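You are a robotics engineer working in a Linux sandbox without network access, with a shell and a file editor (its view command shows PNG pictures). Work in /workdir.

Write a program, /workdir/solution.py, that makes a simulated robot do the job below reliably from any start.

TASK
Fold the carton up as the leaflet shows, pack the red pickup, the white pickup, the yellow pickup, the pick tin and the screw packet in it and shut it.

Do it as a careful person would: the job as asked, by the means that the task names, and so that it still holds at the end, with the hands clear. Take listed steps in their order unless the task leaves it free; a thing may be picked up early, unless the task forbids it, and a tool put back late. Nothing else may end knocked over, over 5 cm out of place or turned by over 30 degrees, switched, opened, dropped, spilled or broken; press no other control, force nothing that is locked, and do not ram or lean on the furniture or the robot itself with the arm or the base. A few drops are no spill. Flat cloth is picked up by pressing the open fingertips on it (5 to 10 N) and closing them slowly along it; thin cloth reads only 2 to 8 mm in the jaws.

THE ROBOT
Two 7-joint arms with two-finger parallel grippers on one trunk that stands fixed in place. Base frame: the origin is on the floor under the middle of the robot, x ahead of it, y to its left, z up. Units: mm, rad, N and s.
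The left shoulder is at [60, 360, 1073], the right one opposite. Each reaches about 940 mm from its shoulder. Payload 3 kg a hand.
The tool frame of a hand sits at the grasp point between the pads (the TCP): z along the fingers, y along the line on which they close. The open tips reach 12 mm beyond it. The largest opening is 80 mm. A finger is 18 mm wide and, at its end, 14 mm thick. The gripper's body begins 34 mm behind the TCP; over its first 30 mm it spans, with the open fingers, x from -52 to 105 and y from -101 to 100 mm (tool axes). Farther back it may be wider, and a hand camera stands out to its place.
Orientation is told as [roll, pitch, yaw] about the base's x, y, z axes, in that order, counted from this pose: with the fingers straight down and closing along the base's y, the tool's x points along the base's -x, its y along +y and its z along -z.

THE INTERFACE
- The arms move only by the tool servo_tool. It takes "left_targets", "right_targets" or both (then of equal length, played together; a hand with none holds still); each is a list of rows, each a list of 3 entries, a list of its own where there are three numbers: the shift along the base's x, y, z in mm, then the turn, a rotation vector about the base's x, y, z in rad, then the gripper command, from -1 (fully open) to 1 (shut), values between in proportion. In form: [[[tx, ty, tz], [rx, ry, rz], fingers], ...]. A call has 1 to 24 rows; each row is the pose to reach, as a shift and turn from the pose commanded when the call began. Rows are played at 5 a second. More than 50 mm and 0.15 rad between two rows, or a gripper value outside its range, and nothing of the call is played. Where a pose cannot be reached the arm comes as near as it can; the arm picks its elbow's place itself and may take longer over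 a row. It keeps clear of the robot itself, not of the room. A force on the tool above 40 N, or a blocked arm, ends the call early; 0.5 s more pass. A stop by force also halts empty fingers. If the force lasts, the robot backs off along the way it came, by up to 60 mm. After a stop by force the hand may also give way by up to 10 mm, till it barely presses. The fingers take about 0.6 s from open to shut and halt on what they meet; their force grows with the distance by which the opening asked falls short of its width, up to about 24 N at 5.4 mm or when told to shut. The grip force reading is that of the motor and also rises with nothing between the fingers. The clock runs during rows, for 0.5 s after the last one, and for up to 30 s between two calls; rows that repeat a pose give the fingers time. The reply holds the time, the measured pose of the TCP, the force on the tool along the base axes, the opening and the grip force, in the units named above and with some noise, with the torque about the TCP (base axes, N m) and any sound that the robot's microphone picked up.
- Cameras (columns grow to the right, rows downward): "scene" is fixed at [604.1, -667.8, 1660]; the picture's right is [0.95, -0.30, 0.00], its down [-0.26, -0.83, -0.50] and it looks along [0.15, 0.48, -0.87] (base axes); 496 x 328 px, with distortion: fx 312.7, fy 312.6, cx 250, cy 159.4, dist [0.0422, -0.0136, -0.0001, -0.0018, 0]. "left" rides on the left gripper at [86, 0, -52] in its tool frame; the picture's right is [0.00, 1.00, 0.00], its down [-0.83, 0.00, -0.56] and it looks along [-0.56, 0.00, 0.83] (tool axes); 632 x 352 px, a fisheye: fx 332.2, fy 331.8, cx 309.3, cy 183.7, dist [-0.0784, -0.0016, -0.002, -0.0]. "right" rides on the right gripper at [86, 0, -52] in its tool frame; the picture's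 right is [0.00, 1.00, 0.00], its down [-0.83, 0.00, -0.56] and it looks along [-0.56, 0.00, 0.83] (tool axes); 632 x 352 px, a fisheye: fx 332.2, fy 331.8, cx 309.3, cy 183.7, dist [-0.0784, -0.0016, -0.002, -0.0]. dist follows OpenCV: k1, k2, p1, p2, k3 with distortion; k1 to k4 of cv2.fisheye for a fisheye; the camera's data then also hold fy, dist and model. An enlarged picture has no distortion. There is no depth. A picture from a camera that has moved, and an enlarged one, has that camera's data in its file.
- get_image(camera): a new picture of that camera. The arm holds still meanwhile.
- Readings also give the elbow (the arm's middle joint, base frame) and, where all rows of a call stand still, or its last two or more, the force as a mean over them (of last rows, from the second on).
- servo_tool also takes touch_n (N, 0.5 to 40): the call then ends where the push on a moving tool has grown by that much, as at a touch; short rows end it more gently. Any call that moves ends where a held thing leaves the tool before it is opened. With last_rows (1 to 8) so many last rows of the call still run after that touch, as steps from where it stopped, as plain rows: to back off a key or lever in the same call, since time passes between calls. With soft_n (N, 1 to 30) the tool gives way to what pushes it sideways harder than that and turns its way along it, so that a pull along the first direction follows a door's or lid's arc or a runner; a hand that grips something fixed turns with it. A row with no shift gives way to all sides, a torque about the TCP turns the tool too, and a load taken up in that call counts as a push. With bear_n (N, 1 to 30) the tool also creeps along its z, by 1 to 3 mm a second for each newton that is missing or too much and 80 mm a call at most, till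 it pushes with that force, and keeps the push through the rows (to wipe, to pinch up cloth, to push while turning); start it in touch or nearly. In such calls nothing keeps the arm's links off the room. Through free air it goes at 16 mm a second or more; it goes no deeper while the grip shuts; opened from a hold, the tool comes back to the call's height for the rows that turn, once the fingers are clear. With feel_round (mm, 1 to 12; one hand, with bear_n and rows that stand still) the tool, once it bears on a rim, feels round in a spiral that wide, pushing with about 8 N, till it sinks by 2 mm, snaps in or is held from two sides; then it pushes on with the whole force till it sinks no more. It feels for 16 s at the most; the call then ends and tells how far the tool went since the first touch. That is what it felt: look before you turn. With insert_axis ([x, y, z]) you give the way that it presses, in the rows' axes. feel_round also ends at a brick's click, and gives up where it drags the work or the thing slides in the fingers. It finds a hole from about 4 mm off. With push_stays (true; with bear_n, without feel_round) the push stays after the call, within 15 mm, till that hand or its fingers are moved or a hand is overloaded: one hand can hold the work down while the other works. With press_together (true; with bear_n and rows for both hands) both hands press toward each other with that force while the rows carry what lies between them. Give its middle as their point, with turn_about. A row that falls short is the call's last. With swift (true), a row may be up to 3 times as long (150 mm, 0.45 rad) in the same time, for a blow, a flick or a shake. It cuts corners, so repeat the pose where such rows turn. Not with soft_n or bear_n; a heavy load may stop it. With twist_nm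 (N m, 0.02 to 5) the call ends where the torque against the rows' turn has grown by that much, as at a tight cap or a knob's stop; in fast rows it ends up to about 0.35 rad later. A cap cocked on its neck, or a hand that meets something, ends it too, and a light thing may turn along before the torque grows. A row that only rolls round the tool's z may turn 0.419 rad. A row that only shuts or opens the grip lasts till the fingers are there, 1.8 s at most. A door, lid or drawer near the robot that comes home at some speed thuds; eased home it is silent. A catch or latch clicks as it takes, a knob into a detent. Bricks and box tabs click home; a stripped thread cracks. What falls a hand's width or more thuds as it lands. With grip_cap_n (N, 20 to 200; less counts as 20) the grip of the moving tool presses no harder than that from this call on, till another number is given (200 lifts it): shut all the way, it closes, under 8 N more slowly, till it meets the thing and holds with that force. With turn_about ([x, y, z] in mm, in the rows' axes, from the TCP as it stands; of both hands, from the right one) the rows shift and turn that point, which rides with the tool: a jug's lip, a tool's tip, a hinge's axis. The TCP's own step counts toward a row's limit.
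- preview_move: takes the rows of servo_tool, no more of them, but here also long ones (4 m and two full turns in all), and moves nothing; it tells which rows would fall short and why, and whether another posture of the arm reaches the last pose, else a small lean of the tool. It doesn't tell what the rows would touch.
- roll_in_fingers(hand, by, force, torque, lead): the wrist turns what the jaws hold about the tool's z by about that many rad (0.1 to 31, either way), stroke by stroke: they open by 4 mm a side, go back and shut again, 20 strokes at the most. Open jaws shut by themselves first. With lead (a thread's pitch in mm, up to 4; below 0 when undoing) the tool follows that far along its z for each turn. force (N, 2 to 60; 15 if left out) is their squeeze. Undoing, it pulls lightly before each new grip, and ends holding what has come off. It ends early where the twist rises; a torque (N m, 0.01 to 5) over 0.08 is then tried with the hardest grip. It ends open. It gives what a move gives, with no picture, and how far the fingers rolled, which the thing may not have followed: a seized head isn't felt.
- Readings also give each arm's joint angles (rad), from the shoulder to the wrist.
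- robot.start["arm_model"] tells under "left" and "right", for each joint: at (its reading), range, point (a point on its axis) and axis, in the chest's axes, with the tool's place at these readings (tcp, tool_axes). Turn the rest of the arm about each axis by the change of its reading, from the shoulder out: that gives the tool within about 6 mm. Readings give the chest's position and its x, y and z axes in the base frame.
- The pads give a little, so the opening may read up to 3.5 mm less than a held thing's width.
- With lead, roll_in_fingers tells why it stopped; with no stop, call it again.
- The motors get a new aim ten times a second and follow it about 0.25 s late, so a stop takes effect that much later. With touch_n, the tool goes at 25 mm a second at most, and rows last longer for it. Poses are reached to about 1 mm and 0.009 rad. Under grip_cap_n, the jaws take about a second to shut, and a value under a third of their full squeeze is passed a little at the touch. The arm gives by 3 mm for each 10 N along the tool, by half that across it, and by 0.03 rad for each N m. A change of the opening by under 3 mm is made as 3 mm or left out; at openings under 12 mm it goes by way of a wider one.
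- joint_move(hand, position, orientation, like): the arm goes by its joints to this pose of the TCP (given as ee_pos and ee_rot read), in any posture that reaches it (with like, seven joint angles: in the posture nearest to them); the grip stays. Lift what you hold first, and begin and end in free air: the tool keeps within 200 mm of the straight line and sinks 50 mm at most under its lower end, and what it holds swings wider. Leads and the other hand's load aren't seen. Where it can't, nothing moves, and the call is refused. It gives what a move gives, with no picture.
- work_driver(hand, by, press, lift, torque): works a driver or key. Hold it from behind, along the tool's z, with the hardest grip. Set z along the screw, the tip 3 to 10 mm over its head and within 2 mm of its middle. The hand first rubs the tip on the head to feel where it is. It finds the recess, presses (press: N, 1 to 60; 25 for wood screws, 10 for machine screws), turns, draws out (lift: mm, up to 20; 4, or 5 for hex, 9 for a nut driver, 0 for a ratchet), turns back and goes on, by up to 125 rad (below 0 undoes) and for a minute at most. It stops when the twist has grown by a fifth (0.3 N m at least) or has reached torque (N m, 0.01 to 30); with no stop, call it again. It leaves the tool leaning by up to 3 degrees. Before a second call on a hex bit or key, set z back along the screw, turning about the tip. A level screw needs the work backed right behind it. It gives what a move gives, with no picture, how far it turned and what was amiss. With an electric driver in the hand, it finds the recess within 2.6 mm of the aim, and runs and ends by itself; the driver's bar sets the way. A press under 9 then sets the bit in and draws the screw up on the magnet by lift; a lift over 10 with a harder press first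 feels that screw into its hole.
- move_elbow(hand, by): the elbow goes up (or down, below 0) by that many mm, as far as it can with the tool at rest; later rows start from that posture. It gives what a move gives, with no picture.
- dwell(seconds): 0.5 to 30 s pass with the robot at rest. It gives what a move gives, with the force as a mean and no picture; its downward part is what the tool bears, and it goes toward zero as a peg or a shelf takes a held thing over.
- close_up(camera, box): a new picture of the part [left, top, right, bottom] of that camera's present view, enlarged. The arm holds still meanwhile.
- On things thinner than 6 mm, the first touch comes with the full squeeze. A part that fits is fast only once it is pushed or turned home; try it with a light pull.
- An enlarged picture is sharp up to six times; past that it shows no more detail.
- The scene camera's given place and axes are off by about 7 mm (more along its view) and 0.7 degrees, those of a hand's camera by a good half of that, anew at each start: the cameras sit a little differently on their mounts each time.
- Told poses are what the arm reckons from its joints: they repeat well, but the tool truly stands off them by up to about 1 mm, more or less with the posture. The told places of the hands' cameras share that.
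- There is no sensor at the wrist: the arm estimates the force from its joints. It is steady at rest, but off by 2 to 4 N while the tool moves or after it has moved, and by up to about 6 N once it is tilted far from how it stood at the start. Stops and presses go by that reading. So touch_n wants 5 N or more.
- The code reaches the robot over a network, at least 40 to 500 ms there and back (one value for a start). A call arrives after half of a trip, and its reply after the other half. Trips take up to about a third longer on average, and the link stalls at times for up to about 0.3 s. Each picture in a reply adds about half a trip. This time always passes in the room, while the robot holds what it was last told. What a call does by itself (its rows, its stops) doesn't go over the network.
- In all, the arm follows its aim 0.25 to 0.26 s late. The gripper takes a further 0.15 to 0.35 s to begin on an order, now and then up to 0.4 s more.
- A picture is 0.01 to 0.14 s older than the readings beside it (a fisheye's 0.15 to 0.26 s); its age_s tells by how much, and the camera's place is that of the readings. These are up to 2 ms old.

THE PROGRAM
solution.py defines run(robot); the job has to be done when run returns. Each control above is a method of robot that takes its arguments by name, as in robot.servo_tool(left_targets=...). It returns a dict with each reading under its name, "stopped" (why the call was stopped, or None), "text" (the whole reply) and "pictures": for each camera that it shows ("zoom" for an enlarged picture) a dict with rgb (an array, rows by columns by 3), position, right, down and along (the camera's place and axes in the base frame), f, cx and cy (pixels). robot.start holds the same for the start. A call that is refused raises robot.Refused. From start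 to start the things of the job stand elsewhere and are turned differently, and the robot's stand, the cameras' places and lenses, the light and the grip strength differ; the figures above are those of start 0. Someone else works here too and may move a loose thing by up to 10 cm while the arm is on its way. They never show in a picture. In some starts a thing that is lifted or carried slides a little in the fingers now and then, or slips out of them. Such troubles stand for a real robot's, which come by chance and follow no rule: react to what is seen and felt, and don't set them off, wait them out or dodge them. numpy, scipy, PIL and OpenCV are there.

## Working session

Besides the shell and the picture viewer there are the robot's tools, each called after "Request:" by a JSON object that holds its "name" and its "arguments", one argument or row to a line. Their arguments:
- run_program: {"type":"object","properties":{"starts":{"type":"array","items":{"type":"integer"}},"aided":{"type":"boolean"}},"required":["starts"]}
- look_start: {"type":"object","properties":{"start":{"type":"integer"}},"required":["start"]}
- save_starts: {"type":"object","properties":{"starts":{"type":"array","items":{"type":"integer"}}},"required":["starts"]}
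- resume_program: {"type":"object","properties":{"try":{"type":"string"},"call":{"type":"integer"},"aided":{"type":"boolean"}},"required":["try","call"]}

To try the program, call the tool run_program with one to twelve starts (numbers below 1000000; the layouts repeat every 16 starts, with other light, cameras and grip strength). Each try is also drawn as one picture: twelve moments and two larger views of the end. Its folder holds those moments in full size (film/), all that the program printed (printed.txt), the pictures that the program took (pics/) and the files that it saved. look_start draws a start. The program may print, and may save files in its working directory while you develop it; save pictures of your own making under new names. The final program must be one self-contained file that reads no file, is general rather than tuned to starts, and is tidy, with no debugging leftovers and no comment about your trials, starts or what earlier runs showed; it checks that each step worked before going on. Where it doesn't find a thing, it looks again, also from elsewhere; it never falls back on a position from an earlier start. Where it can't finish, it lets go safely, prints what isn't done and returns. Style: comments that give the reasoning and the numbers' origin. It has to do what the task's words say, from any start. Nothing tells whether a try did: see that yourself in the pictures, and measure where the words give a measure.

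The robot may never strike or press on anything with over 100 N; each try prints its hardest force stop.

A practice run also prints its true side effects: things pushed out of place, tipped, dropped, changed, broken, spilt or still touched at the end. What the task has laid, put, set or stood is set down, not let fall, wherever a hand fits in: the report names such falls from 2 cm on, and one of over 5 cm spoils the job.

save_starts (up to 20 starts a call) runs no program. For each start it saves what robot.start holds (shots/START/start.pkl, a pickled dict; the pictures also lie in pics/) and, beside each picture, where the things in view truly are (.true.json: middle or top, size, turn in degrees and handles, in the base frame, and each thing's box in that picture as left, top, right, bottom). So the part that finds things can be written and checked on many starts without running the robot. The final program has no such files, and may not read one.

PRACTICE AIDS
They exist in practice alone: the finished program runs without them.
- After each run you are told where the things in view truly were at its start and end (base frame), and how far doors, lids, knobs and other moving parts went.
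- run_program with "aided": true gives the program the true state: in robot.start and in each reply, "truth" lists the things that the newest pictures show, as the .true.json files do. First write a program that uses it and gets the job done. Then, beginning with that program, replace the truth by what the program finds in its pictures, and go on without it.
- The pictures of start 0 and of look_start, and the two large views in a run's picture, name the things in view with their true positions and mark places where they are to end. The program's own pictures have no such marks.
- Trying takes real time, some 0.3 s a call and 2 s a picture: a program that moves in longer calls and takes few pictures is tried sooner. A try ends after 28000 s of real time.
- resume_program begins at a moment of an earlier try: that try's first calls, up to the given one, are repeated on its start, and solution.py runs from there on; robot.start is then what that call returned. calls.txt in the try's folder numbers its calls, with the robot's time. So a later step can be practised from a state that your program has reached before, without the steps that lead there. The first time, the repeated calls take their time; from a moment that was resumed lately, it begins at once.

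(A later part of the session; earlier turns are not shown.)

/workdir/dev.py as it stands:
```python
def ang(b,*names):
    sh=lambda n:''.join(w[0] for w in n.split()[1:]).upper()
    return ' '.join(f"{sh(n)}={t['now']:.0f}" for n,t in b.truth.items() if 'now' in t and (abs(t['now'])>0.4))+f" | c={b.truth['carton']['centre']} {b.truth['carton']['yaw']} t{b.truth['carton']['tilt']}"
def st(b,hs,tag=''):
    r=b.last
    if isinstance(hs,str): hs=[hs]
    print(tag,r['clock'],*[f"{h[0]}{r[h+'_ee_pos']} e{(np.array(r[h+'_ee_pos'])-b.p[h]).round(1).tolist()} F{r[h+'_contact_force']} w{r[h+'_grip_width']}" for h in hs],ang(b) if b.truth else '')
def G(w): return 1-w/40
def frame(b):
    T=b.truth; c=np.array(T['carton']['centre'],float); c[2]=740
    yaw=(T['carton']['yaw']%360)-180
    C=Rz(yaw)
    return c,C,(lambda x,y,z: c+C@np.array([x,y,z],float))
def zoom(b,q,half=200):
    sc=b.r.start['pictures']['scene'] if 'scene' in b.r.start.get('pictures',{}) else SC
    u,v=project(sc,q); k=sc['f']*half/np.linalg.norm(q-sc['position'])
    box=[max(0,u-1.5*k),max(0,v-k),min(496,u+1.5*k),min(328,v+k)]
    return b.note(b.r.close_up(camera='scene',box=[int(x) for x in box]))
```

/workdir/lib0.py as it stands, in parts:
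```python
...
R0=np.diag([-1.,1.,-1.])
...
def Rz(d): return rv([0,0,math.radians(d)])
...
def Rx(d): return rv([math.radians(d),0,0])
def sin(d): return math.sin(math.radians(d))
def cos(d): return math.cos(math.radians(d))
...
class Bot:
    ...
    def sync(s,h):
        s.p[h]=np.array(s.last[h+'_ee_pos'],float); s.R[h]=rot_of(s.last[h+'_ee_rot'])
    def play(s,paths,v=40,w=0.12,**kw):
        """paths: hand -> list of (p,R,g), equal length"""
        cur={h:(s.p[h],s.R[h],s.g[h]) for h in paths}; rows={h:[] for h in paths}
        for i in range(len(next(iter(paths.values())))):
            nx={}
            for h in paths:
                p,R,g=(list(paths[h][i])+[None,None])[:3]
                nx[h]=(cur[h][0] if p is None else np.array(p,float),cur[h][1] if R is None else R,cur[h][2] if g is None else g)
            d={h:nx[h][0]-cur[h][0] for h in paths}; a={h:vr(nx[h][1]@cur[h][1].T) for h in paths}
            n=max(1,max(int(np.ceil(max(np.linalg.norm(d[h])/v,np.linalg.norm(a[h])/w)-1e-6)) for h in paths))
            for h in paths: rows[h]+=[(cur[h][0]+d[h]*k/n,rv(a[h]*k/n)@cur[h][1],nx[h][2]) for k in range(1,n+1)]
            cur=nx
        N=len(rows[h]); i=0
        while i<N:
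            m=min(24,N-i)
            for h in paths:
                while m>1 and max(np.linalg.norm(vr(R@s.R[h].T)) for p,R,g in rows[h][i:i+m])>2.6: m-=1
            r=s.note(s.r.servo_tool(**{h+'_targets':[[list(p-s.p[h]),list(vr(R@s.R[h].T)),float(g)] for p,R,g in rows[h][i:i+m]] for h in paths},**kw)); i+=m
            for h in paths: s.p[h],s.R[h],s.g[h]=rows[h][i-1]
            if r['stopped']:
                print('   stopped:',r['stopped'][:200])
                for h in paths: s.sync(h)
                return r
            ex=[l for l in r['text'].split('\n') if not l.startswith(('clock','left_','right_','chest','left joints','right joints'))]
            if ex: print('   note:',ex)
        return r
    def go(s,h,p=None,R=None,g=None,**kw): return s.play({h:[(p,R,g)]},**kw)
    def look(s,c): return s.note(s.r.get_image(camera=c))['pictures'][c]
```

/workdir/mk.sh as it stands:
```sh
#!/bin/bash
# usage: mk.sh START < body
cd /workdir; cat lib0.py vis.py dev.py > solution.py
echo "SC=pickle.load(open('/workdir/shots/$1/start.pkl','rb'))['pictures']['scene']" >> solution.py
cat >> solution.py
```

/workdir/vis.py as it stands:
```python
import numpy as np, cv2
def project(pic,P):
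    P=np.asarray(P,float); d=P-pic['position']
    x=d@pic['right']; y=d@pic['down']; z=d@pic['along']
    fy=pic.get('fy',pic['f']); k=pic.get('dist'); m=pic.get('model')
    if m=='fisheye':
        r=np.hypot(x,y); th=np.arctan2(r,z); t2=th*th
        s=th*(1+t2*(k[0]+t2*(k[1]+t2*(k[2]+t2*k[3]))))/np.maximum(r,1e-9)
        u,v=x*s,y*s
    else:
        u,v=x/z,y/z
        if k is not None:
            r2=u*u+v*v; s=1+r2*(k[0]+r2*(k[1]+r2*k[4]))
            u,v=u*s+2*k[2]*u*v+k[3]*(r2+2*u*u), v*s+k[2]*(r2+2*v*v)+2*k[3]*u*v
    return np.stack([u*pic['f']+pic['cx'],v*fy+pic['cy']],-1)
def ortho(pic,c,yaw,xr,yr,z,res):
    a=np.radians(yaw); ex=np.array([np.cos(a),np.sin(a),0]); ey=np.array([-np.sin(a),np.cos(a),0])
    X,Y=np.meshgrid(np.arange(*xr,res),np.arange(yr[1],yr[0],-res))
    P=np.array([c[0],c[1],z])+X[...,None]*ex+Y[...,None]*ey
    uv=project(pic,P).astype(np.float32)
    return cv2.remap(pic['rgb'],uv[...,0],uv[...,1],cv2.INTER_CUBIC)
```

Request:
{"name": "run_program", "arguments": {
  "starts": [8],
  "aided": true
}}

```text
start 8: the program ran to its end; ended at 34 s after 19 calls; force stops 0; side effects: none; picture: runs/009_start8/film.png
truly, at the start (base frame, mm): carton middle [721.0, -164.0, 741.0], turned 173.0 degrees; red pickup middle [840.0, 157.0, 758.0], turned -94.0 degrees; carton inside top [720.0, -166.0, 743.0], turned 173.0 degrees; white pickup middle [781.0, 157.0, 758.0], turned -103.0 degrees; yellow pickup middle [723.0, 157.0, 758.0], turned -96.0 degrees; pick tin middle [656.0, 213.0, 757.0], turned -88.0 degrees; screw packet middle [645.0, 133.0, 757.0], turned -104.0 degrees; carton right side middle [610.0, -150.0, 741.0], turned to 0.0 degrees (shut 90.0, open 0.0); grey t-shirt middle [715.0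, 456.0, 781.0], its own corners (two of the hem, then the upper outer ends) [[579.0, 500.0, 742.0], [715.0, 474.0, 741.0], [629.0, 379.0, 743.0], [645.0, 534.0, 741.0]], the middle of its top edge [854.0, 447.0, 749.0], 13% lying open; carton right back ear middle [596.0, -259.0, 741.0], turned to 0.0 degrees (shut 90.0, open 0.0); carton back wall middle [706.0, -274.0, 741.0], turned to -0.0 degrees (shut 90.0, open 0.0); carton right front ear middle [625.0, -38.0, 741.0], turned to -0.0 degrees (shut 90.0, open 0.0); carton front wall middle [735.0, -54.0, 741.0], turned to -0.0 degrees (shut 90.0, open 0.0); carton wall top middle [739.0, -26.0, 741.0], turned to -0.0 degrees (shut 90.0, open 0.0); carton left side middle [831.0, -178.0, 741.0], turned to 0.0 degrees (shut 90.0, open 0.0); carton inner wall middle [742.0, 1.0, 741.0], turned to -0.0 degrees (shut 90.0, open 0.0)
truly, at the end (base frame, mm): carton middle [697.0, -163.0, 741.0], turned 173.0 degrees; red pickup middle [840.0, 157.0, 758.0], turned -94.0 degrees; carton inside top [697.0, -164.0, 743.0], turned 173.0 degrees; white pickup middle [781.0, 157.0, 758.0], turned -103.0 degrees; yellow pickup middle [723.0, 157.0, 758.0], turned -96.0 degrees; pick tin middle [656.0, 213.0, 757.0], turned -88.0 degrees; screw packet middle [645.0, 133.0, 757.0], turned -104.0 degrees; carton left side middle [807.0, -176.0, 742.0], turned to 0.0 degrees (shut 90.0, open 0.0); carton left back ear middle [794.0, -286.0, 742.0], turned to 0.1 degrees (shut 90.0, open 0.0); carton left front ear middle [820.0, -64.0, 742.0], turned to 0.0 degrees (shut 90.0, open 0.0); carton back wall middle [684.0, -273.0, 741.0], turned to 0.0 degrees (shut 90.0, open 0.0); carton front wall middle [710.0, -52.0, 742.0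], turned to 0.0 degrees (shut 90.0, open 0.0); carton right front ear middle [600.0, -38.0, 742.0], turned to 0.0 degrees (shut 90.0, open 0.0); carton wall top middle [713.0, -25.0, 742.0], turned to -0.0 degrees (shut 90.0, open 0.0); carton inner wall middle [716.0, 3.0, 742.0], turned to -0.0 degrees (shut 90.0, open 0.0); carton right side middle [586.0, -150.0, 742.0], turned to 0.0 degrees (shut 90.0, open 0.0)
truly, parts that move: carton right side turns from 90 (shut) to 0 (open) degrees: 0 at the start, 0 to 0.1 on the way, 0 at the end; carton right back ear turns from 90 (shut) to 0 (open) degrees: 0 at the start, 0 to 0 on the way, 0 at the end; carton back wall turns from 90 (shut) to 0 (open) degrees: -0 at the start, -0 to -0 on the way, 0 at the end; carton right front ear turns from 90 (shut) to 0 (open) degrees: -0 at the start, -0 to -0 on the way, 0 at the end; carton front wall turns from 90 (shut) to 0 (open) degrees: -0 at the start, -0 to -0 on the way, 0 at the end; carton wall top turns from 90 (shut) to 0 (open) degrees: -0 at the start, -0 to -0 on the way, -0 at the end; carton left side turns from 90 (shut) to 0 (open) degrees: 0 at the start, 0 to 0 on the way, 0 at the end; carton inner wall turns from 90 (shut) to 0 (open) degrees: -0 at the start, -0 to -0 on the way, -0 at the end
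press 5.1 r[716.2, -203.0, 755.6] e[0.1, 0.7, 3.1] F[-0.8, -0.6, 5.4] w69.9  | c=[721.0, -164.0, 741.0] 173.0 t0
drag 7.5 r[694.9, -203.4, 755.6] e[0.8, 0.3, 3.1] F[3.5, -1.8, 6.3] w69.9  | c=[710.0, -163.0, 741.0] 173.0 t0
drag 10.0 r[673.0, -203.3, 755.7] e[0.9, 0.4, 3.2] F[3.4, -0.5, 5.2] w69.9  | c=[697.0, -163.0, 741.0] 173.0 t0
 11.2 r[672.2, -203.6, 812.0] e[0.1, 0.1, -0.5] F[0.7, -0.9, 0.2] w69.9  | c=[697.0, -163.0, 741.0] 173.0 t0
   note: ['right hand out of reach, approached as far as the arm can: row 1 (row 1: the arm is stretched; short by 8.0 mm and 0.0 rad)']
above 16.4 l[561.1, -20.2, 909.7] e[15.0, 124.3, 149.7] F[2.2, 0.1, 0.5] w0.0 r[845.6, -180.8, 800.7] e[-2.3, 0.7, 40.7] F[-0.2, -0.2, -0.2] w0.0  | c=[697.0, -163.0, 741.0] 173.0 t0
down 18.1 l[561.4, -20.1, 902.3] e[15.3, 124.4, 149.3] F[1.2, -0.8, -1.5] w0.0 r[844.6, -180.5, 794.1] e[-3.3, 1.0, 41.1] F[-0.3, -1.1, 0.4] w0.0  | c=[697.0, -163.0, 741.0] 173.0 t0
a0 21.2 l[570.2, -21.3, 903.0] e[14.6, 124.3, 150.0] F[1.5, 1.1, -2.9] w0.0 r[836.2, -179.9, 793.3] e[-2.2, 0.5, 40.3] F[-0.3, -1.2, 0.8] w0.0  | c=[697.0, -163.0, 741.0] 173.0 t0
a3 22.4 l[570.3, -21.4, 905.4] e[14.7, 124.2, 149.9] F[1.2, 0.9, -3.7] w0.0 r[836.2, -179.9, 795.8] e[-2.2, 0.5, 40.3] F[0.3, 0.7, 0.1] w0.0  | c=[697.0, -163.0, 741.0] 173.0 t0
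a6 23.6 l[570.9, -21.7, 908.2] e[15.1, 124.0, 150.3] F[1.4, -0.4, -3.1] w0.0 r[835.9, -180.8, 798.9] e[-2.3, -0.5, 41.0] F[-0.4, 0.3, -0.7] w0.0  | c=[697.0, -163.0, 741.0] 173.0 t0
a10 24.9 l[570.9, -21.6, 911.0] e[14.6, 124.1, 149.8] F[0.6, 0.0, -3.4] w0.0 r[834.8, -180.1, 801.5] e[-2.9, 0.2, 40.3] F[0.2, 0.0, 0.7] w0.0  | c=[697.0, -163.0, 741.0] 173.0 t0
a20 26.7 l[573.2, -22.2, 918.9] e[14.8, 123.8, 149.8] F[2.9, -1.3, -2.8] w0.0 r[833.5, -180.2, 809.4] e[-2.1, -0.2, 40.3] F[-0.2, -0.9, -1.3] w0.0  | c=[697.0, -163.0, 741.0] 173.0 t0
a30 28.5 l[576.4, -22.2, 926.0] e[14.6, 124.2, 149.5] F[0.7, 1.3, -2.7] w0.0 r[830.3, -179.9, 817.0] e[-1.9, -0.3, 40.5] F[0.8, -0.2, 0.3] w0.0  | c=[697.0, -163.0, 741.0] 173.0 t0
a45 30.8 l[584.3, -23.5, 936.4] e[15.1, 123.8, 150.2] F[1.9, 1.6, -1.5] w0.0 r[822.4, -178.5, 827.3] e[-2.4, 0.2, 41.1] F[-0.2, -0.6, 0.2] w0.0  | c=[697.0, -163.0, 741.0] 173.0 t0
a60 33.0 l[594.1, -24.2, 944.0] e[15.2, 124.3, 150.3] F[0.7, 0.2, -0.6] w0.0 r[812.9, -177.3, 834.2] e[-2.2, 0.2, 40.5] F[0.0, -0.5, 0.2] w0.0  | c=[697.0, -163.0, 741.0] 173.0 t0
```

```bash
cd /workdir; python3 - <<'E'
s=open('lib0.py').read()
s=s.replace("""            if ex: print('   note:',ex)
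""","""            if ex:
                print('   note:',ex)
                if 'out of reach' in r['text'] or 'short by' in r['text']:
                    for h in paths: s.sync(h)
                    return r
""")
open('lib0.py','w').write(s)
E
./mk.sh 8 <<'E'
def run(robot):
    b=Bot(robot); h=Rt
    c,C,W=frame(b)
    b.go(h,W(0,-40,60),C@R0,G(70)); b.go(h,W(0,-40,20)); b.go(h,W(0,-40,11.5),v=1.5); st(b,h,'press')
    b.go(h,b.p[h]+[-44,0,0],v=8); st(b,h,'drag fast')
    b.go(h,b.p[h]+[0,0,3],v=8)
    b.go(h,b.p[h]+[-30,0,0],v=3); st(b,h,'drag light')
    b.go(h,b.p[h]+[0,0,60]); st(b,h)
    c,C,W=frame(b)
    b.play({Rt:[(W(152,0,60),C@R0,1)],L:[(W(-152,150,200),C@R0,1)]})
    b.play({Rt:[(W(152,0,20),)],L:[(W(-152,0,20),)]}); st(b,[L,Rt],'above')
    b.play({Rt:[(W(152,0,13),)],L:[(W(-152,0,13),)]},v=2); st(b,[L,Rt],'down')
    zoom(b,c)
    for a in (0,3,6,10,20,30,45,60):
        r=49-2; x=86.5+r*cos(a)+9; z=13+r*sin(a)
        b.play({Rt:[(W(x,0,z),)],L:[(W(-x,0,z),)]},v=2); st(b,[L,Rt],f'a{a}')
    zoom(b,c)
E
```

```text
(no output)
```

Request:
{"name": "run_program", "arguments": {
  "starts": [8],
  "aided": true
}}

```text
start 8: the program ran to its end; ended at 42 s after 21 calls; force stops 0; side effects: none; picture: runs/010_start8/film.png
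truly, at the start (base frame, mm): carton middle [721.0, -164.0, 741.0], turned 173.0 degrees; red pickup middle [840.0, 157.0, 758.0], turned -94.0 degrees; carton inside top [720.0, -166.0, 743.0], turned 173.0 degrees; white pickup middle [781.0, 157.0, 758.0], turned -103.0 degrees; yellow pickup middle [723.0, 157.0, 758.0], turned -96.0 degrees; pick tin middle [656.0, 213.0, 757.0], turned -88.0 degrees; screw packet middle [645.0, 133.0, 757.0], turned -104.0 degrees; carton right side middle [610.0, -150.0, 741.0], turned to 0.0 degrees (shut 90.0, open 0.0); grey t-shirt middle [715.0, 456.0, 781.0], its own corners (two of the hem, then the upper outer ends) [[579.0, 500.0, 742.0], [715.0, 474.0, 741.0], [629.0, 379.0, 743.0], [645.0, 534.0, 741.0]], the middle of its top edge [854.0, 447.0, 749.0], 13% lying open; carton right back ear middle [596.0, -259.0, 741.0], turned to 0.0 degrees (shut 90.0, open 0.0); carton back wall middle [706.0, -274.0, 741.0], turned to -0.0 degrees (shut 90.0, open 0.0); carton right front ear middle [625.0, -38.0, 741.0], turned to -0.0 degrees (shut 90.0, open 0.0); carton front wall middle [735.0, -54.0, 741.0], turned to -0.0 degrees (shut 90.0, open 0.0); carton wall top middle [739.0, -26.0, 741.0], turned to -0.0 degrees (shut 90.0, open 0.0); carton left side middle [831.0, -178.0, 741.0], turned to 0.0 degrees (shut 90.0, open 0.0); carton inner wall middle [742.0, 1.0, 741.0], turned to -0.0 degrees (shut 90.0, open 0.0)
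truly, at the end (base frame, mm): carton middle [693.0, -163.0, 742.0], turned 173.0 degrees; red pickup middle [840.0, 157.0, 758.0], turned -94.0 degrees; carton inside top [692.0, -164.0, 743.0], turned 173.0 degrees; white pickup middle [781.0, 157.0, 758.0], turned -103.0 degrees; yellow pickup middle [723.0, 157.0, 758.0], turned -96.0 degrees; pick tin middle [656.0, 213.0, 757.0], turned -88.0 degrees; screw packet middle [645.0, 133.0, 757.0], turned -104.0 degrees; carton right side middle [582.0, -149.0, 742.0], turned to 0.1 degrees (shut 90.0, open 0.0); carton left side middle [803.0, -176.0, 742.0], turned to 0.1 degrees (shut 90.0, open 0.0); carton right back ear middle [569.0, -259.0, 742.0], turned to 0.1 degrees (shut 90.0, open 0.0); carton left back ear middle [789.0, -286.0, 742.0], turned to 0.1 degrees (shut 90.0, open 0.0); carton right front ear middle [596.0, -37.0, 742.0], turned to -0.0 degrees (shut 90.0, open 0.0); carton left front ear middle [816.0, -64.0, 742.0], turned to 0.0 degrees (shut 90.0, open 0.0); carton back wall middle [679.0, -273.0, 741.0], turned to -0.0 degrees (shut 90.0, open 0.0); carton front wall middle [706.0, -52.0, 742.0], turned to 0.0 degrees (shut 90.0, open 0.0); carton wall top middle [710.0, -24.0, 742.0], turned to 0.0 degrees (shut 90.0, open 0.0)
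truly, parts that move: carton right side turns from 90 (shut) to 0 (open) degrees: 0 at the start, 0 to 0.1 on the way, 0.1 at the end; carton right back ear turns from 90 (shut) to 0 (open) degrees: 0 at the start, 0 to 0.1 on the way, 0.1 at the end; carton back wall turns from 90 (shut) to 0 (open) degrees: -0 at the start, -0 to -0 on the way, -0 at the end; carton right front ear turns from 90 (shut) to 0 (open) degrees: -0 at the start, -0 to -0 on the way, -0 at the end; carton front wall turns from 90 (shut) to 0 (open) degrees: -0 at the start, -0 to -0 on the way, 0 at the end; carton wall top turns from 90 (shut) to 0 (open) degrees: -0 at the start, -0 to -0 on the way, 0 at the end; carton left side turns from 90 (shut) to 0 (open) degrees: 0 at the start, 0 to 0.1 on the way, 0.1 at the end; carton inner wall turns from 90 (shut) to 0 (open) degrees: -0 at the start, -0 to -0 on the way, 0 at the end
F[-0.2, 0.8, -1.7] w0.0 r[840.3, -189.2, 763.1] e[0.0, 0.0, 0.0] F[0.2, 1.1, 0.4] w0.0  | c=[693.0, -163.0, 742.0] 173.0 t0
   stopped: stopped in row 2 (left hand): the arm was blocked (arm near the other arm); the commanded pose is now the measured one
a0 26.3 l[548.1, -122.3, 783.6] e[0.0, 0.0, 0.0] F[0.8, 1.4, -1.8] w0.0 r[840.2, -189.4, 762.8] e[0.0, 0.0, 0.0] F[0.5, 1.0, 0.8] w0.0  | c=[693.0, -163.0, 742.0] 173.0 t0
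   stopped: stopped in row 2 (left hand): the arm was blocked (arm near the other arm); the commanded pose is now the measured one
a3 27.8 l[548.1, -122.3, 783.7] e[0.0, 0.0, 0.0] F[0.8, 1.4, -1.8] w0.0 r[840.2, -189.4, 762.8] e[0.0, 0.0, 0.0] F[0.4, 1.1, 0.7] w0.0  | c=[693.0, -163.0, 742.0] 173.0 t0
   stopped: stopped in row 2 (left hand): the arm was blocked (arm near the other arm); the commanded pose is now the measured one
a6 29.3 l[548.1, -122.3, 783.7] e[0.0, 0.0, 0.0] F[1.0, 0.0, -1.5] w0.0 r[840.2, -189.4, 763.0] e[0.0, 0.0, 0.0] F[1.1, -0.3, -0.3] w0.0  | c=[693.0, -163.0, 742.0] 173.0 t0
   stopped: stopped in row 2 (left hand): the arm was blocked (arm near the other arm); the commanded pose is now the measured one
a10 30.8 l[548.1, -122.3, 783.7] e[0.0, 0.0, 0.0] F[1.1, 0.1, -1.5] w0.0 r[840.2, -189.4, 762.8] e[0.0, 0.0, 0.0] F[1.1, -0.2, -0.5] w0.0  | c=[693.0, -163.0, 742.0] 173.0 t0
   stopped: stopped in row 2 (left hand): the arm was blocked (arm near the other arm); the commanded pose is now the measured one
a20 32.3 l[548.1, -122.3, 783.7] e[0.0, 0.0, 0.0] F[0.5, 0.2, -1.5] w0.0 r[840.1, -189.4, 762.9] e[0.0, 0.0, 0.0] F[1.1, -1.1, -0.1] w0.0  | c=[693.0, -163.0, 742.0] 173.0 t0
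   stopped: stopped in row 2 (left hand): the arm was blocked (arm near the other arm); the commanded pose is now the measured one
a30 33.7 l[548.1, -122.3, 783.7] e[0.0, 0.0, 0.0] F[0.5, 0.3, -1.5] w0.0 r[840.2, -189.4, 762.8] e[0.0, 0.0, 0.0] F[1.3, -1.2, -0.3] w0.0  | c=[693.0, -163.0, 742.0] 173.0 t0
   note: ['stops so far: 7']
a45 39.0 l[565.2, -147.2, 786.1] e[-0.0, 0.1, -0.1] F[1.6, 0.2, 0.0] w0.0 r[820.4, -178.4, 786.2] e[-0.4, 0.3, -0.0] F[2.5, 0.2, -0.2] w0.0  | c=[693.0, -163.0, 742.0] 173.0 t0
   note: ['left hand out of reach, approached as far as the arm can: row 2 (row 2: the arm would meet the other arm; short by 3.0 mm and 0.0 rad)', 'stops so far: 7']
a60 41.4 l[565.1, -148.6, 786.2] e[0.0, 0.0, 0.0] F[0.9, 0.6, -2.2] w0.0 r[818.4, -178.4, 787.9] e[0.0, 0.0, 0.0] F[0.8, -1.1, 0.3] w0.0  | c=[693.0, -163.0, 742.0] 173.0 t0
```

```bash
cd /workdir; head -12 runs/010_start8/printed.txt; ls runs/010_start8/film
```

```text
press 5.3 r[716.6, -203.1, 755.6] e[0.5, 0.6, 4.1] F[-3.1, -2.2, 7.9] w69.9  | c=[721.0, -164.0, 741.0] 173.0 t0
drag fast 7.3 r[673.9, -203.4, 755.6] e[1.8, 0.3, 4.1] F[2.4, -0.4, 6.7] w69.7  | c=[703.0, -163.0, 741.0] 173.0 t0
drag light 11.2 r[642.6, -203.6, 755.6] e[0.5, 0.1, 1.1] F[1.0, -1.1, 3.6] w69.9  | c=[693.0, -163.0, 741.0] 173.0 t0
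 12.4 r[641.6, -203.8, 814.9] e[-0.5, -0.1, 0.4] F[2.6, 0.6, 0.2] w69.9  | c=[693.0, -163.0, 742.0] 173.0 t0
   note: ['right hand out of reach, approached as far as the arm can: row 4 (row 4: the arm is stretched; short by 7.0 mm and 0.0 rad)']
above 17.7 l[548.2, -94.3, 820.3] e[0.0, 0.0, 0.0] F[1.6, -0.2, -2.1] w0.0 r[842.0, -181.4, 779.8] e[0.0, 0.0, 0.0] F[-0.5, -2.0, 0.4] w0.0  | c=[693.0, -163.0, 742.0] 173.0 t0
   note: ['the right forearm leant on something, up to 27 N']
   stopped: stopped in row 3 (right hand): the arm was blocked (forearm on the other arm); the commanded pose is now the measured one
down 24.7 l[547.9, -122.3, 783.4] e[0.0, 0.0, 0.0] F[-0.2, 0.8, -1.7] w0.0 r[840.3, -189.2, 763.1] e[0.0, 0.0, 0.0] F[0.2, 1.1, 0.4] w0.0  | c=[693.0, -163.0, 742.0] 173.0 t0
   stopped: stopped in row 2 (left hand): the arm was blocked (arm near the other arm); the commanded pose is now the measured one
a0 26.3 l[548.1, -122.3, 783.6] e[0.0, 0.0, 0.0] F[0.8, 1.4, -1.8] w0.0 r[840.2, -189.4, 762.8] e[0.0, 0.0, 0.0] F[0.5, 1.0, 0.8] w0.0  | c=[693.0, -163.0, 742.0] 173.0 t0
   stopped: stopped in row 2 (left hand): the arm was blocked (arm near the other arm); the commanded pose is now the measured one
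00_0s.png
01_5s.png
02_5s.png
03_11s.png
04_18s.png
05_18s.png
06_23s.png
07_23s.png
08_29s.png
09_39s.png
10_39s.png
11_42s.png
```

View /workdir/runs/010_start8/film.png

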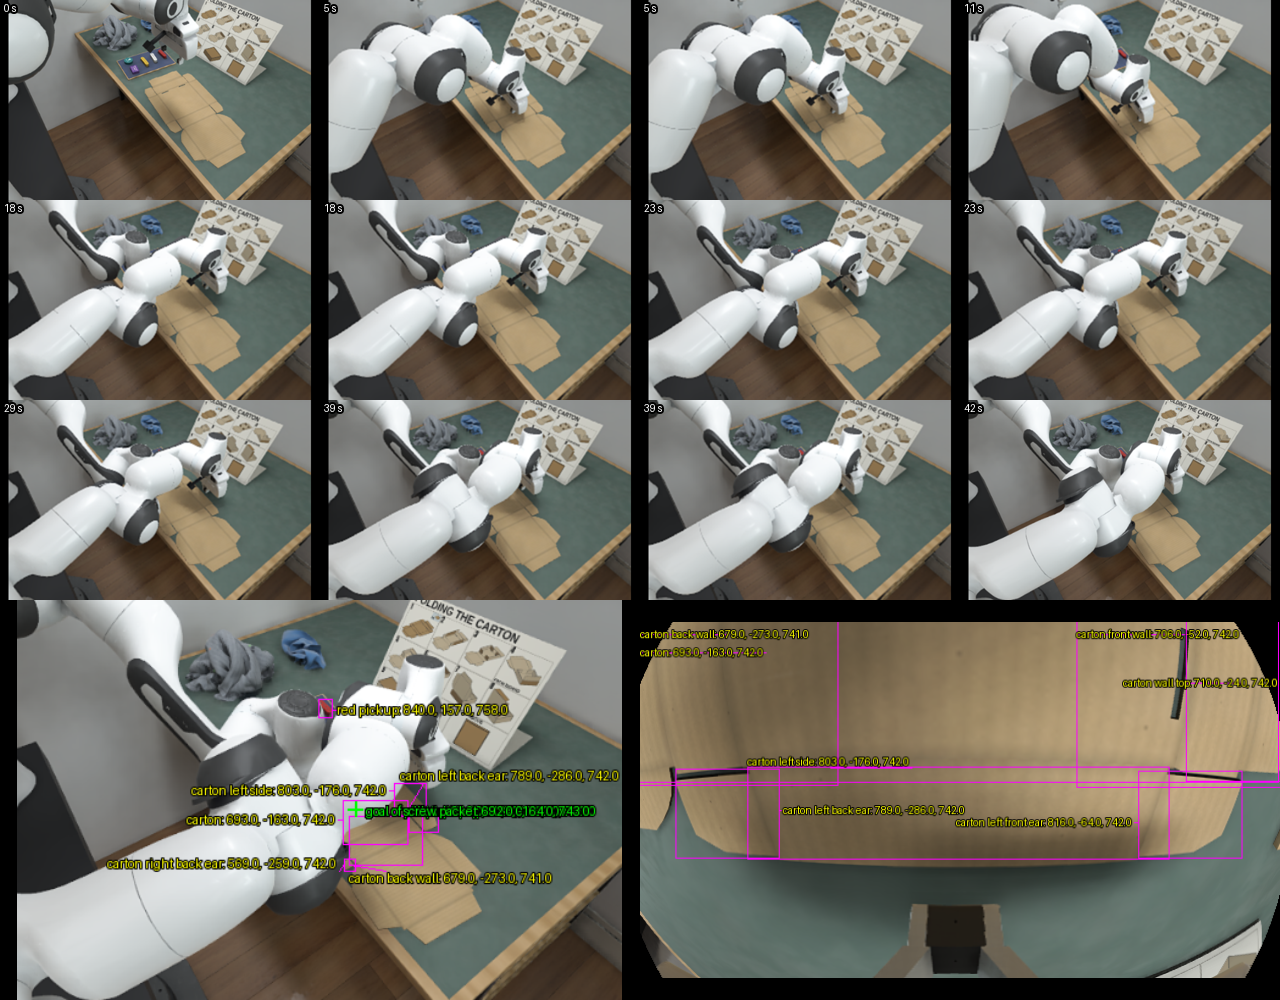

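```bash
cd /workdir; sed -i "s/'right joints'))/'right joints','stops so far'))/" lib0.py; ./mk.sh 8 <<'E'
def run(robot):
    b=Bot(robot); h=Rt
    c,C,W=frame(b)
    b.go(Rt,W(-152,-100,100),C@R0,1)
    t=30
    RL=C@Rx(-t)@Rz(90)@R0   # fingers point to -y; camera on the high (-y) side
    print(RL.round(2))
    b.go(L,W(-20,60,120),RL,G(70)); st(b,L)
    zt=3+12.6*cos(t)+9*sin(t)
    b.go(L,W(-20,60,zt+6)); b.go(L,W(-20,60,zt-5),v=1.5); st(b,L,'hold')
    Y=-60
    b.go(Rt,W(-152,Y,20)); b.go(Rt,W(-152,Y,13),v=1.5); st(b,[L,Rt],'down')
    zoom(b,c)
    pts=[]
    for a,d in ((0,1.5),(3,2),(6,2.3),(10,2.6),(20,3),(30,3.5),(45,4),(60,4)):
        r=49-d; x=86.5+r*cos(a)+9; z=13+r*sin(a)
        pts.append((W(-x,Y,z),))
    b.play({Rt:pts[:4]},v=2); st(b,[L,Rt],'a10')
    for p in pts[4:]: b.play({Rt:[p]},v=3); st(b,[L,Rt])
    zoom(b,c)
E
```

```text
(no output)
```

Request:
{"name": "run_program", "arguments": {
  "starts": [8],
  "aided": true
}}

```text
start 8: the program ran to its end; ended at 23 s after 13 calls; force stops 0; side effects: px box is still touched; picture: runs/011_start8/film.png
truly, at the start (base frame, mm): carton middle [721.0, -164.0, 741.0], turned 173.0 degrees; red pickup middle [840.0, 157.0, 758.0], turned -94.0 degrees; carton inside top [720.0, -166.0, 743.0], turned 173.0 degrees; white pickup middle [781.0, 157.0, 758.0], turned -103.0 degrees; yellow pickup middle [723.0, 157.0, 758.0], turned -96.0 degrees; pick tin middle [656.0, 213.0, 757.0], turned -88.0 degrees; screw packet middle [645.0, 133.0, 757.0], turned -104.0 degrees; carton right side middle [610.0, -150.0, 741.0], turned to 0.0 degrees (shut 90.0, open 0.0); grey t-shirt middle [715.0, 456.0, 781.0], its own corners (two of the hem, then the upper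 outer ends) [[579.0, 500.0, 742.0], [715.0, 474.0, 741.0], [629.0, 379.0, 743.0], [645.0, 534.0, 741.0]], the middle of its top edge [854.0, 447.0, 749.0], 13% lying open; carton right back ear middle [596.0, -259.0, 741.0], turned to 0.0 degrees (shut 90.0, open 0.0); carton back wall middle [706.0, -274.0, 741.0], turned to -0.0 degrees (shut 90.0, open 0.0); carton right front ear middle [625.0, -38.0, 741.0], turned to -0.0 degrees (shut 90.0, open 0.0); carton front wall middle [735.0, -54.0, 741.0], turned to -0.0 degrees (shut 90.0, open 0.0); carton wall top middle [739.0, -26.0, 741.0], turned to -0.0 degrees (shut 90.0, open 0.0); carton left side middle [831.0, -178.0, 741.0], turned to 0.0 degrees (shut 90.0, open 0.0); carton inner wall middle [742.0, 1.0, 741.0], turned to -0.0 degrees (shut 90.0, open 0.0)
truly, at the end (base frame, mm): carton middle [722.0, -164.0, 741.0], turned 173.0 degrees; red pickup middle [840.0, 157.0, 758.0], turned -94.0 degrees; carton inside top [722.0, -166.0, 743.0], turned 173.0 degrees; white pickup middle [781.0, 157.0, 758.0], turned -103.0 degrees; yellow pickup middle [723.0, 157.0, 758.0], turned -96.0 degrees; pick tin middle [656.0, 213.0, 757.0], turned -88.0 degrees; screw packet middle [645.0, 133.0, 757.0], turned -104.0 degrees; carton front wall middle [736.0, -53.0, 741.0], turned to 0.0 degrees (shut 90.0, open 0.0); carton right back ear middle [599.0, -260.0, 742.0], turned to 0.0 degrees (shut 90.0, open 0.0); carton right side middle [612.0, -150.0, 742.0], turned to 0.9 degrees (shut 90.0, open 0.0); carton wall top middle [739.0, -26.0, 742.0], turned to -0.0 degrees (shut 90.0, open 0.0); carton right front ear middle [626.0, -39.0, 742.0], turned to 0.0 degrees (shut 90.0, open 0.0); carton inner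 wall middle [742.0, 1.0, 742.0], turned to -0.0 degrees (shut 90.0, open 0.0); carton back wall middle [709.0, -274.0, 741.0], turned to 0.0 degrees (shut 90.0, open 0.0); carton left front ear middle [846.0, -66.0, 742.0], turned to 0.0 degrees (shut 90.0, open 0.0); carton left side middle [833.0, -177.0, 742.0], turned to 0.0 degrees (shut 90.0, open 0.0)
truly, parts that move: carton right side turns from 90 (shut) to 0 (open) degrees: 0 at the start, 0 to 0.9 on the way, 0.9 at the end; carton right back ear turns from 90 (shut) to 0 (open) degrees: 0 at the start, 0 to 0 on the way, 0 at the end; carton back wall turns from 90 (shut) to 0 (open) degrees: -0 at the start, -0 to -0 on the way, 0 at the end; carton right front ear turns from 90 (shut) to 0 (open) degrees: -0 at the start, -0 to -0 on the way, 0 at the end; carton front wall turns from 90 (shut) to 0 (open) degrees: -0 at the start, -0 to -0 on the way, 0 at the end; carton wall top turns from 90 (shut) to 0 (open) degrees: -0 at the start, -0 to -0 on the way, -0 at the end; carton left side turns from 90 (shut) to 0 (open) degrees: 0 at the start, 0 to 0 on the way, 0 at the end; carton inner wall turns from 90 (shut) to 0 (open) degrees: -0 at the start, -0 to -0 on the way, -0 at the end
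[[-0.11 -0.99 -0.06]
 [-0.86  0.12 -0.5 ]
 [ 0.5  -0.   -0.87]]
 5.3 l[708.1, -101.8, 860.0] e[-0.4, 0.2, 0.0] F[0.9, 0.2, 0.2] w69.9  | c=[721.0, -164.0, 741.0] 173.0 t0
hold 9.3 l[709.2, -101.9, 758.1] e[0.7, 0.1, 4.7] F[-0.9, 1.3, 8.2] w70.1  | c=[721.0, -164.0, 741.0] 173.0 t0
down 12.5 l[709.3, -101.9, 758.1] e[0.8, 0.1, 4.7] F[-0.1, 0.8, 7.5] w69.9 r[562.5, -204.9, 753.2] e[-0.3, 0.1, 0.2] F[1.0, 0.9, 0.5] w0.0  | c=[721.0, -164.0, 741.0] 173.0 t0
a10 16.0 l[709.9, -102.1, 758.3] e[1.4, -0.1, 4.9] F[0.6, 1.3, 7.5] w69.9 r[573.1, -205.9, 761.5] e[-0.4, 0.4, 0.4] F[0.6, -0.9, -0.6] w0.0 RS=1 | c=[722.0, -164.0, 741.0] 173.0 t0
 17.5 l[709.9, -102.1, 758.3] e[1.4, -0.1, 4.9] F[0.5, 1.2, 7.6] w69.9 r[576.1, -205.9, 768.9] e[0.1, 0.7, 0.2] F[-0.8, 0.7, -0.6] w0.0 RS=1 | c=[722.0, -164.0, 741.0] 173.0 t0
 18.9 l[709.9, -102.1, 758.3] e[1.4, -0.1, 4.9] F[0.0, 1.4, 7.8] w69.9 r[580.0, -206.4, 775.6] e[0.2, 0.7, -0.1] F[-0.1, -1.5, -0.2] w0.0 RS=1 | c=[722.0, -164.0, 741.0] 173.0 t0
 20.5 l[709.9, -102.1, 758.3] e[1.4, -0.1, 4.9] F[0.4, 1.3, 7.7] w69.9 r[587.3, -207.5, 785.5] e[-0.0, 0.5, 0.7] F[0.3, -0.2, -0.7] w0.0 RS=1 | c=[722.0, -164.0, 741.0] 173.0 t0
 22.1 l[709.9, -102.1, 758.3] e[1.4, -0.1, 4.9] F[0.3, 1.1, 7.9] w69.9 r[596.0, -209.0, 792.6] e[-0.6, 0.2, 0.6] F[0.3, -0.4, -1.8] w0.0 RS=1 | c=[722.0, -164.0, 741.0] 173.0 t0
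```

```bash
cd /workdir; sed -i 's/{t\[.now.\]:.0f}/{t["now"]:.1f}/; s/f"{sh(n)}={t\["now"\]:.1f}"/"%s=%.1f"%(sh(n),t["now"])/' dev.py; ./mk.sh 8 <<'E'
def run(robot):
    b=Bot(robot); h=Rt
    c,C,W=frame(b)
    b.go(Rt,W(-152,-100,100),C@R0,1)
    t=30
    RL=C@Rx(-t)@Rz(90)@R0
    b.go(L,W(-20,45,120),RL,G(80))
    zt=3+12.6*cos(t)+9*sin(t)
    b.go(L,W(-20,45,zt+6)); b.go(L,W(-20,45,zt-12),v=1.5); st(b,L,'hold')
    Y=-50
    b.go(Rt,W(-152,Y,20)); b.go(Rt,W(-152,Y,13),v=1.5); st(b,[Rt],'down')
    b.look(Rt)
    for x,z in ((-143,13),(-141,13),(-140,13),(-139.5,14),(-139,15),(-138.5,17),(-138,19),(-137,22),(-135,26),(-132,32)):
        b.go(Rt,W(x,Y,z),v=1); st(b,[Rt])
    st(b,L)
    zoom(b,c)
E
```

```text
(no output)
```

Request:
{"name": "run_program", "arguments": {
  "starts": [8],
  "aided": true
}}

```text
start 8: the program ran to its end; ended at 32 s after 18 calls; force stops 0; side effects: px box is still touched; picture: runs/012_start8/film.png
truly, at the start (base frame, mm): carton middle [721.0, -164.0, 741.0], turned 173.0 degrees; red pickup middle [840.0, 157.0, 758.0], turned -94.0 degrees; carton inside top [720.0, -166.0, 743.0], turned 173.0 degrees; white pickup middle [781.0, 157.0, 758.0], turned -103.0 degrees; yellow pickup middle [723.0, 157.0, 758.0], turned -96.0 degrees; pick tin middle [656.0, 213.0, 757.0], turned -88.0 degrees; screw packet middle [645.0, 133.0, 757.0], turned -104.0 degrees; carton right side middle [610.0, -150.0, 741.0], turned to 0.0 degrees (shut 90.0, open 0.0); grey t-shirt middle [715.0, 456.0, 781.0], its own corners (two of the hem, then the upper outer ends) [[579.0, 500.0, 742.0], [715.0, 474.0, 741.0], [629.0, 379.0, 743.0], [645.0, 534.0, 741.0]], the middle of its top edge [854.0,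 447.0, 749.0], 13% lying open; carton right back ear middle [596.0, -259.0, 741.0], turned to 0.0 degrees (shut 90.0, open 0.0); carton back wall middle [706.0, -274.0, 741.0], turned to -0.0 degrees (shut 90.0, open 0.0); carton right front ear middle [625.0, -38.0, 741.0], turned to -0.0 degrees (shut 90.0, open 0.0); carton front wall middle [735.0, -54.0, 741.0], turned to -0.0 degrees (shut 90.0, open 0.0); carton wall top middle [739.0, -26.0, 741.0], turned to -0.0 degrees (shut 90.0, open 0.0); carton left side middle [831.0, -178.0, 741.0], turned to 0.0 degrees (shut 90.0, open 0.0); carton inner wall middle [742.0, 1.0, 741.0], turned to -0.0 degrees (shut 90.0, open 0.0)
truly, at the end (base frame, mm): carton middle [724.0, -164.0, 741.0], turned 173.0 degrees; red pickup middle [840.0, 157.0, 758.0], turned -94.0 degrees; carton inside top [724.0, -166.0, 743.0], turned 173.0 degrees; white pickup middle [781.0, 157.0, 758.0], turned -103.0 degrees; yellow pickup middle [723.0, 157.0, 758.0], turned -96.0 degrees; pick tin middle [656.0, 213.0, 757.0], turned -88.0 degrees; screw packet middle [645.0, 133.0, 757.0], turned -104.0 degrees; carton right side middle [614.0, -151.0, 742.0], turned to 1.1 degrees (shut 90.0, open 0.0); carton front wall middle [737.0, -54.0, 741.0], turned to 0.0 degrees (shut 90.0, open 0.0); carton right back ear middle [601.0, -261.0, 742.0], turned to 0.0 degrees (shut 90.0, open 0.0); carton wall top middle [740.0, -26.0, 742.0], turned to -0.0 degrees (shut 90.0, open 0.0); carton right front ear middle [627.0, -39.0, 742.0], turned to 0.0 degrees (shut 90.0, open 0.0); carton inner wall middle [744.0, 1.0, 742.0], turned to -0.0 degrees (shut 90.0, open 0.0); carton left side middle [834.0, -177.0, 742.0], turned to 0.0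 degrees (shut 90.0, open 0.0); carton left front ear middle [847.0, -66.0, 742.0], turned to 0.0 degrees (shut 90.0, open 0.0); carton back wall middle [711.0, -275.0, 741.0], turned to 0.0 degrees (shut 90.0, open 0.0)
truly, parts that move: carton right side turns from 90 (shut) to 0 (open) degrees: 0 at the start, 0 to 2.7 on the way, 1.1 at the end; carton right back ear turns from 90 (shut) to 0 (open) degrees: 0 at the start, 0 to 0 on the way, 0 at the end; carton back wall turns from 90 (shut) to 0 (open) degrees: -0 at the start, -0 to -0 on the way, 0 at the end; carton right front ear turns from 90 (shut) to 0 (open) degrees: -0 at the start, -0 to -0 on the way, 0 at the end; carton front wall turns from 90 (shut) to 0 (open) degrees: -0 at the start, -0 to -0 on the way, 0 at the end; carton wall top turns from 90 (shut) to 0 (open) degrees: -0 at the start, -0 to -0 on the way, -0 at the end; carton left side turns from 90 (shut) to 0 (open) degrees: 0 at the start, 0 to 0 on the way, 0 at the end; carton inner wall turns from 90 (shut) to 0 (open) degrees: -0 at the start, -0 to -0 on the way, -0 at the end
hold 11.8 l[707.4, -117.0, 758.0] e[0.8, -0.1, 11.6] F[-6.1, 4.3, 21.2] w80.0  | c=[721.0, -164.0, 741.0] 173.0 t0
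down 15.0 r[563.2, -194.3, 753.6] e[-0.8, 0.8, 0.6] F[0.8, 0.1, 0.2] w0.0  | c=[721.0, -164.0, 741.0] 173.0 t0
 18.1 r[572.0, -195.6, 753.0] e[-1.0, 0.6, 0.0] F[-2.5, -0.4, 0.1] w0.0  | c=[721.0, -165.0, 741.0] 173.0 t0
 19.4 r[573.0, -195.8, 752.9] e[-2.0, 0.6, -0.1] F[-4.6, 0.4, 0.2] w0.0  | c=[722.0, -164.0, 741.0] 173.0 t0
 20.4 r[573.5, -195.8, 752.8] e[-2.5, 0.8, -0.2] F[-7.2, -1.0, 1.5] w0.0  | c=[723.0, -164.0, 741.0] 173.0 t0
 21.6 r[573.9, -196.0, 753.5] e[-2.5, 0.6, -0.5] F[-5.2, 1.8, -0.6] w0.0 RS=0.5 | c=[723.0, -164.0, 741.0] 173.0 t0
 22.8 r[574.7, -196.3, 753.7] e[-2.2, 0.4, -1.3] F[-5.9, 1.4, -0.5] w0.0 RS=1.0 | c=[724.0, -164.0, 741.0] 173.0 t0
 24.3 r[574.9, -196.3, 756.0] e[-2.5, 0.4, -1.0] F[-5.0, 1.1, -0.9] w0.0 RS=2.7 | c=[724.0, -164.0, 741.0] 173.0 t0
 25.7 r[577.7, -196.6, 759.4] e[-0.2, 0.2, 0.4] F[-1.2, -0.5, -1.0] w0.0 RS=1.1 | c=[724.0, -164.0, 741.0] 173.0 t0
 27.3 r[578.5, -196.9, 762.4] e[-0.4, 0.0, 0.4] F[-0.4, -1.2, -1.6] w0.0 RS=1.1 | c=[724.0, -164.0, 741.0] 173.0 t0
 29.1 r[580.6, -196.5, 766.6] e[-0.3, 0.7, 0.6] F[0.1, -0.8, 0.0] w0.0 RS=1.1 | c=[724.0, -164.0, 741.0] 173.0 t0
 31.4 r[583.2, -197.2, 772.3] e[-0.7, 0.3, 0.3] F[1.1, -0.4, 0.0] w0.0 RS=1.1 | c=[724.0, -164.0, 741.0] 173.0 t0
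 31.4 l[709.7, -116.9, 758.1] e[3.1, -0.0, 11.7] F[0.7, 1.0, 18.9] w80.0 RS=1.1 | c=[724.0, -164.0, 741.0] 173.0 t0
```

```bash
cd /workdir; ./mk.sh 8 <<'E'
def run(robot):
    b=Bot(robot); h=Rt
    c,C,W=frame(b)
    b.go(Rt,W(-152,-100,100),C@R0,1)
    t=30
    RL=C@Rx(-t)@Rz(90)@R0
    b.go(L,W(-20,35,120),RL,G(80))
    zt=3+12.6*cos(t)+9*sin(t)
    b.go(L,W(-20,35,zt+6)); b.go(L,W(-20,35,zt-16),v=2); st(b,L,'hold')
    Y=-50
    b.go(Rt,W(-152,Y,20)); b.go(Rt,W(-152,Y,12.5),v=1.5); st(b,[Rt],'down')
    b.look(Rt)
    for x,z in ((-138,12.5),(-132,12.5),(-131,15),(-130,18),(-129,22),(-127,27),(-124,32),(-120,38),(-112,46),(-102,52)):
        b.go(Rt,W(x,Y,z),v=2); st(b,[Rt])
    st(b,L)
    zoom(b,c)
E
```

```text
(no output)
```

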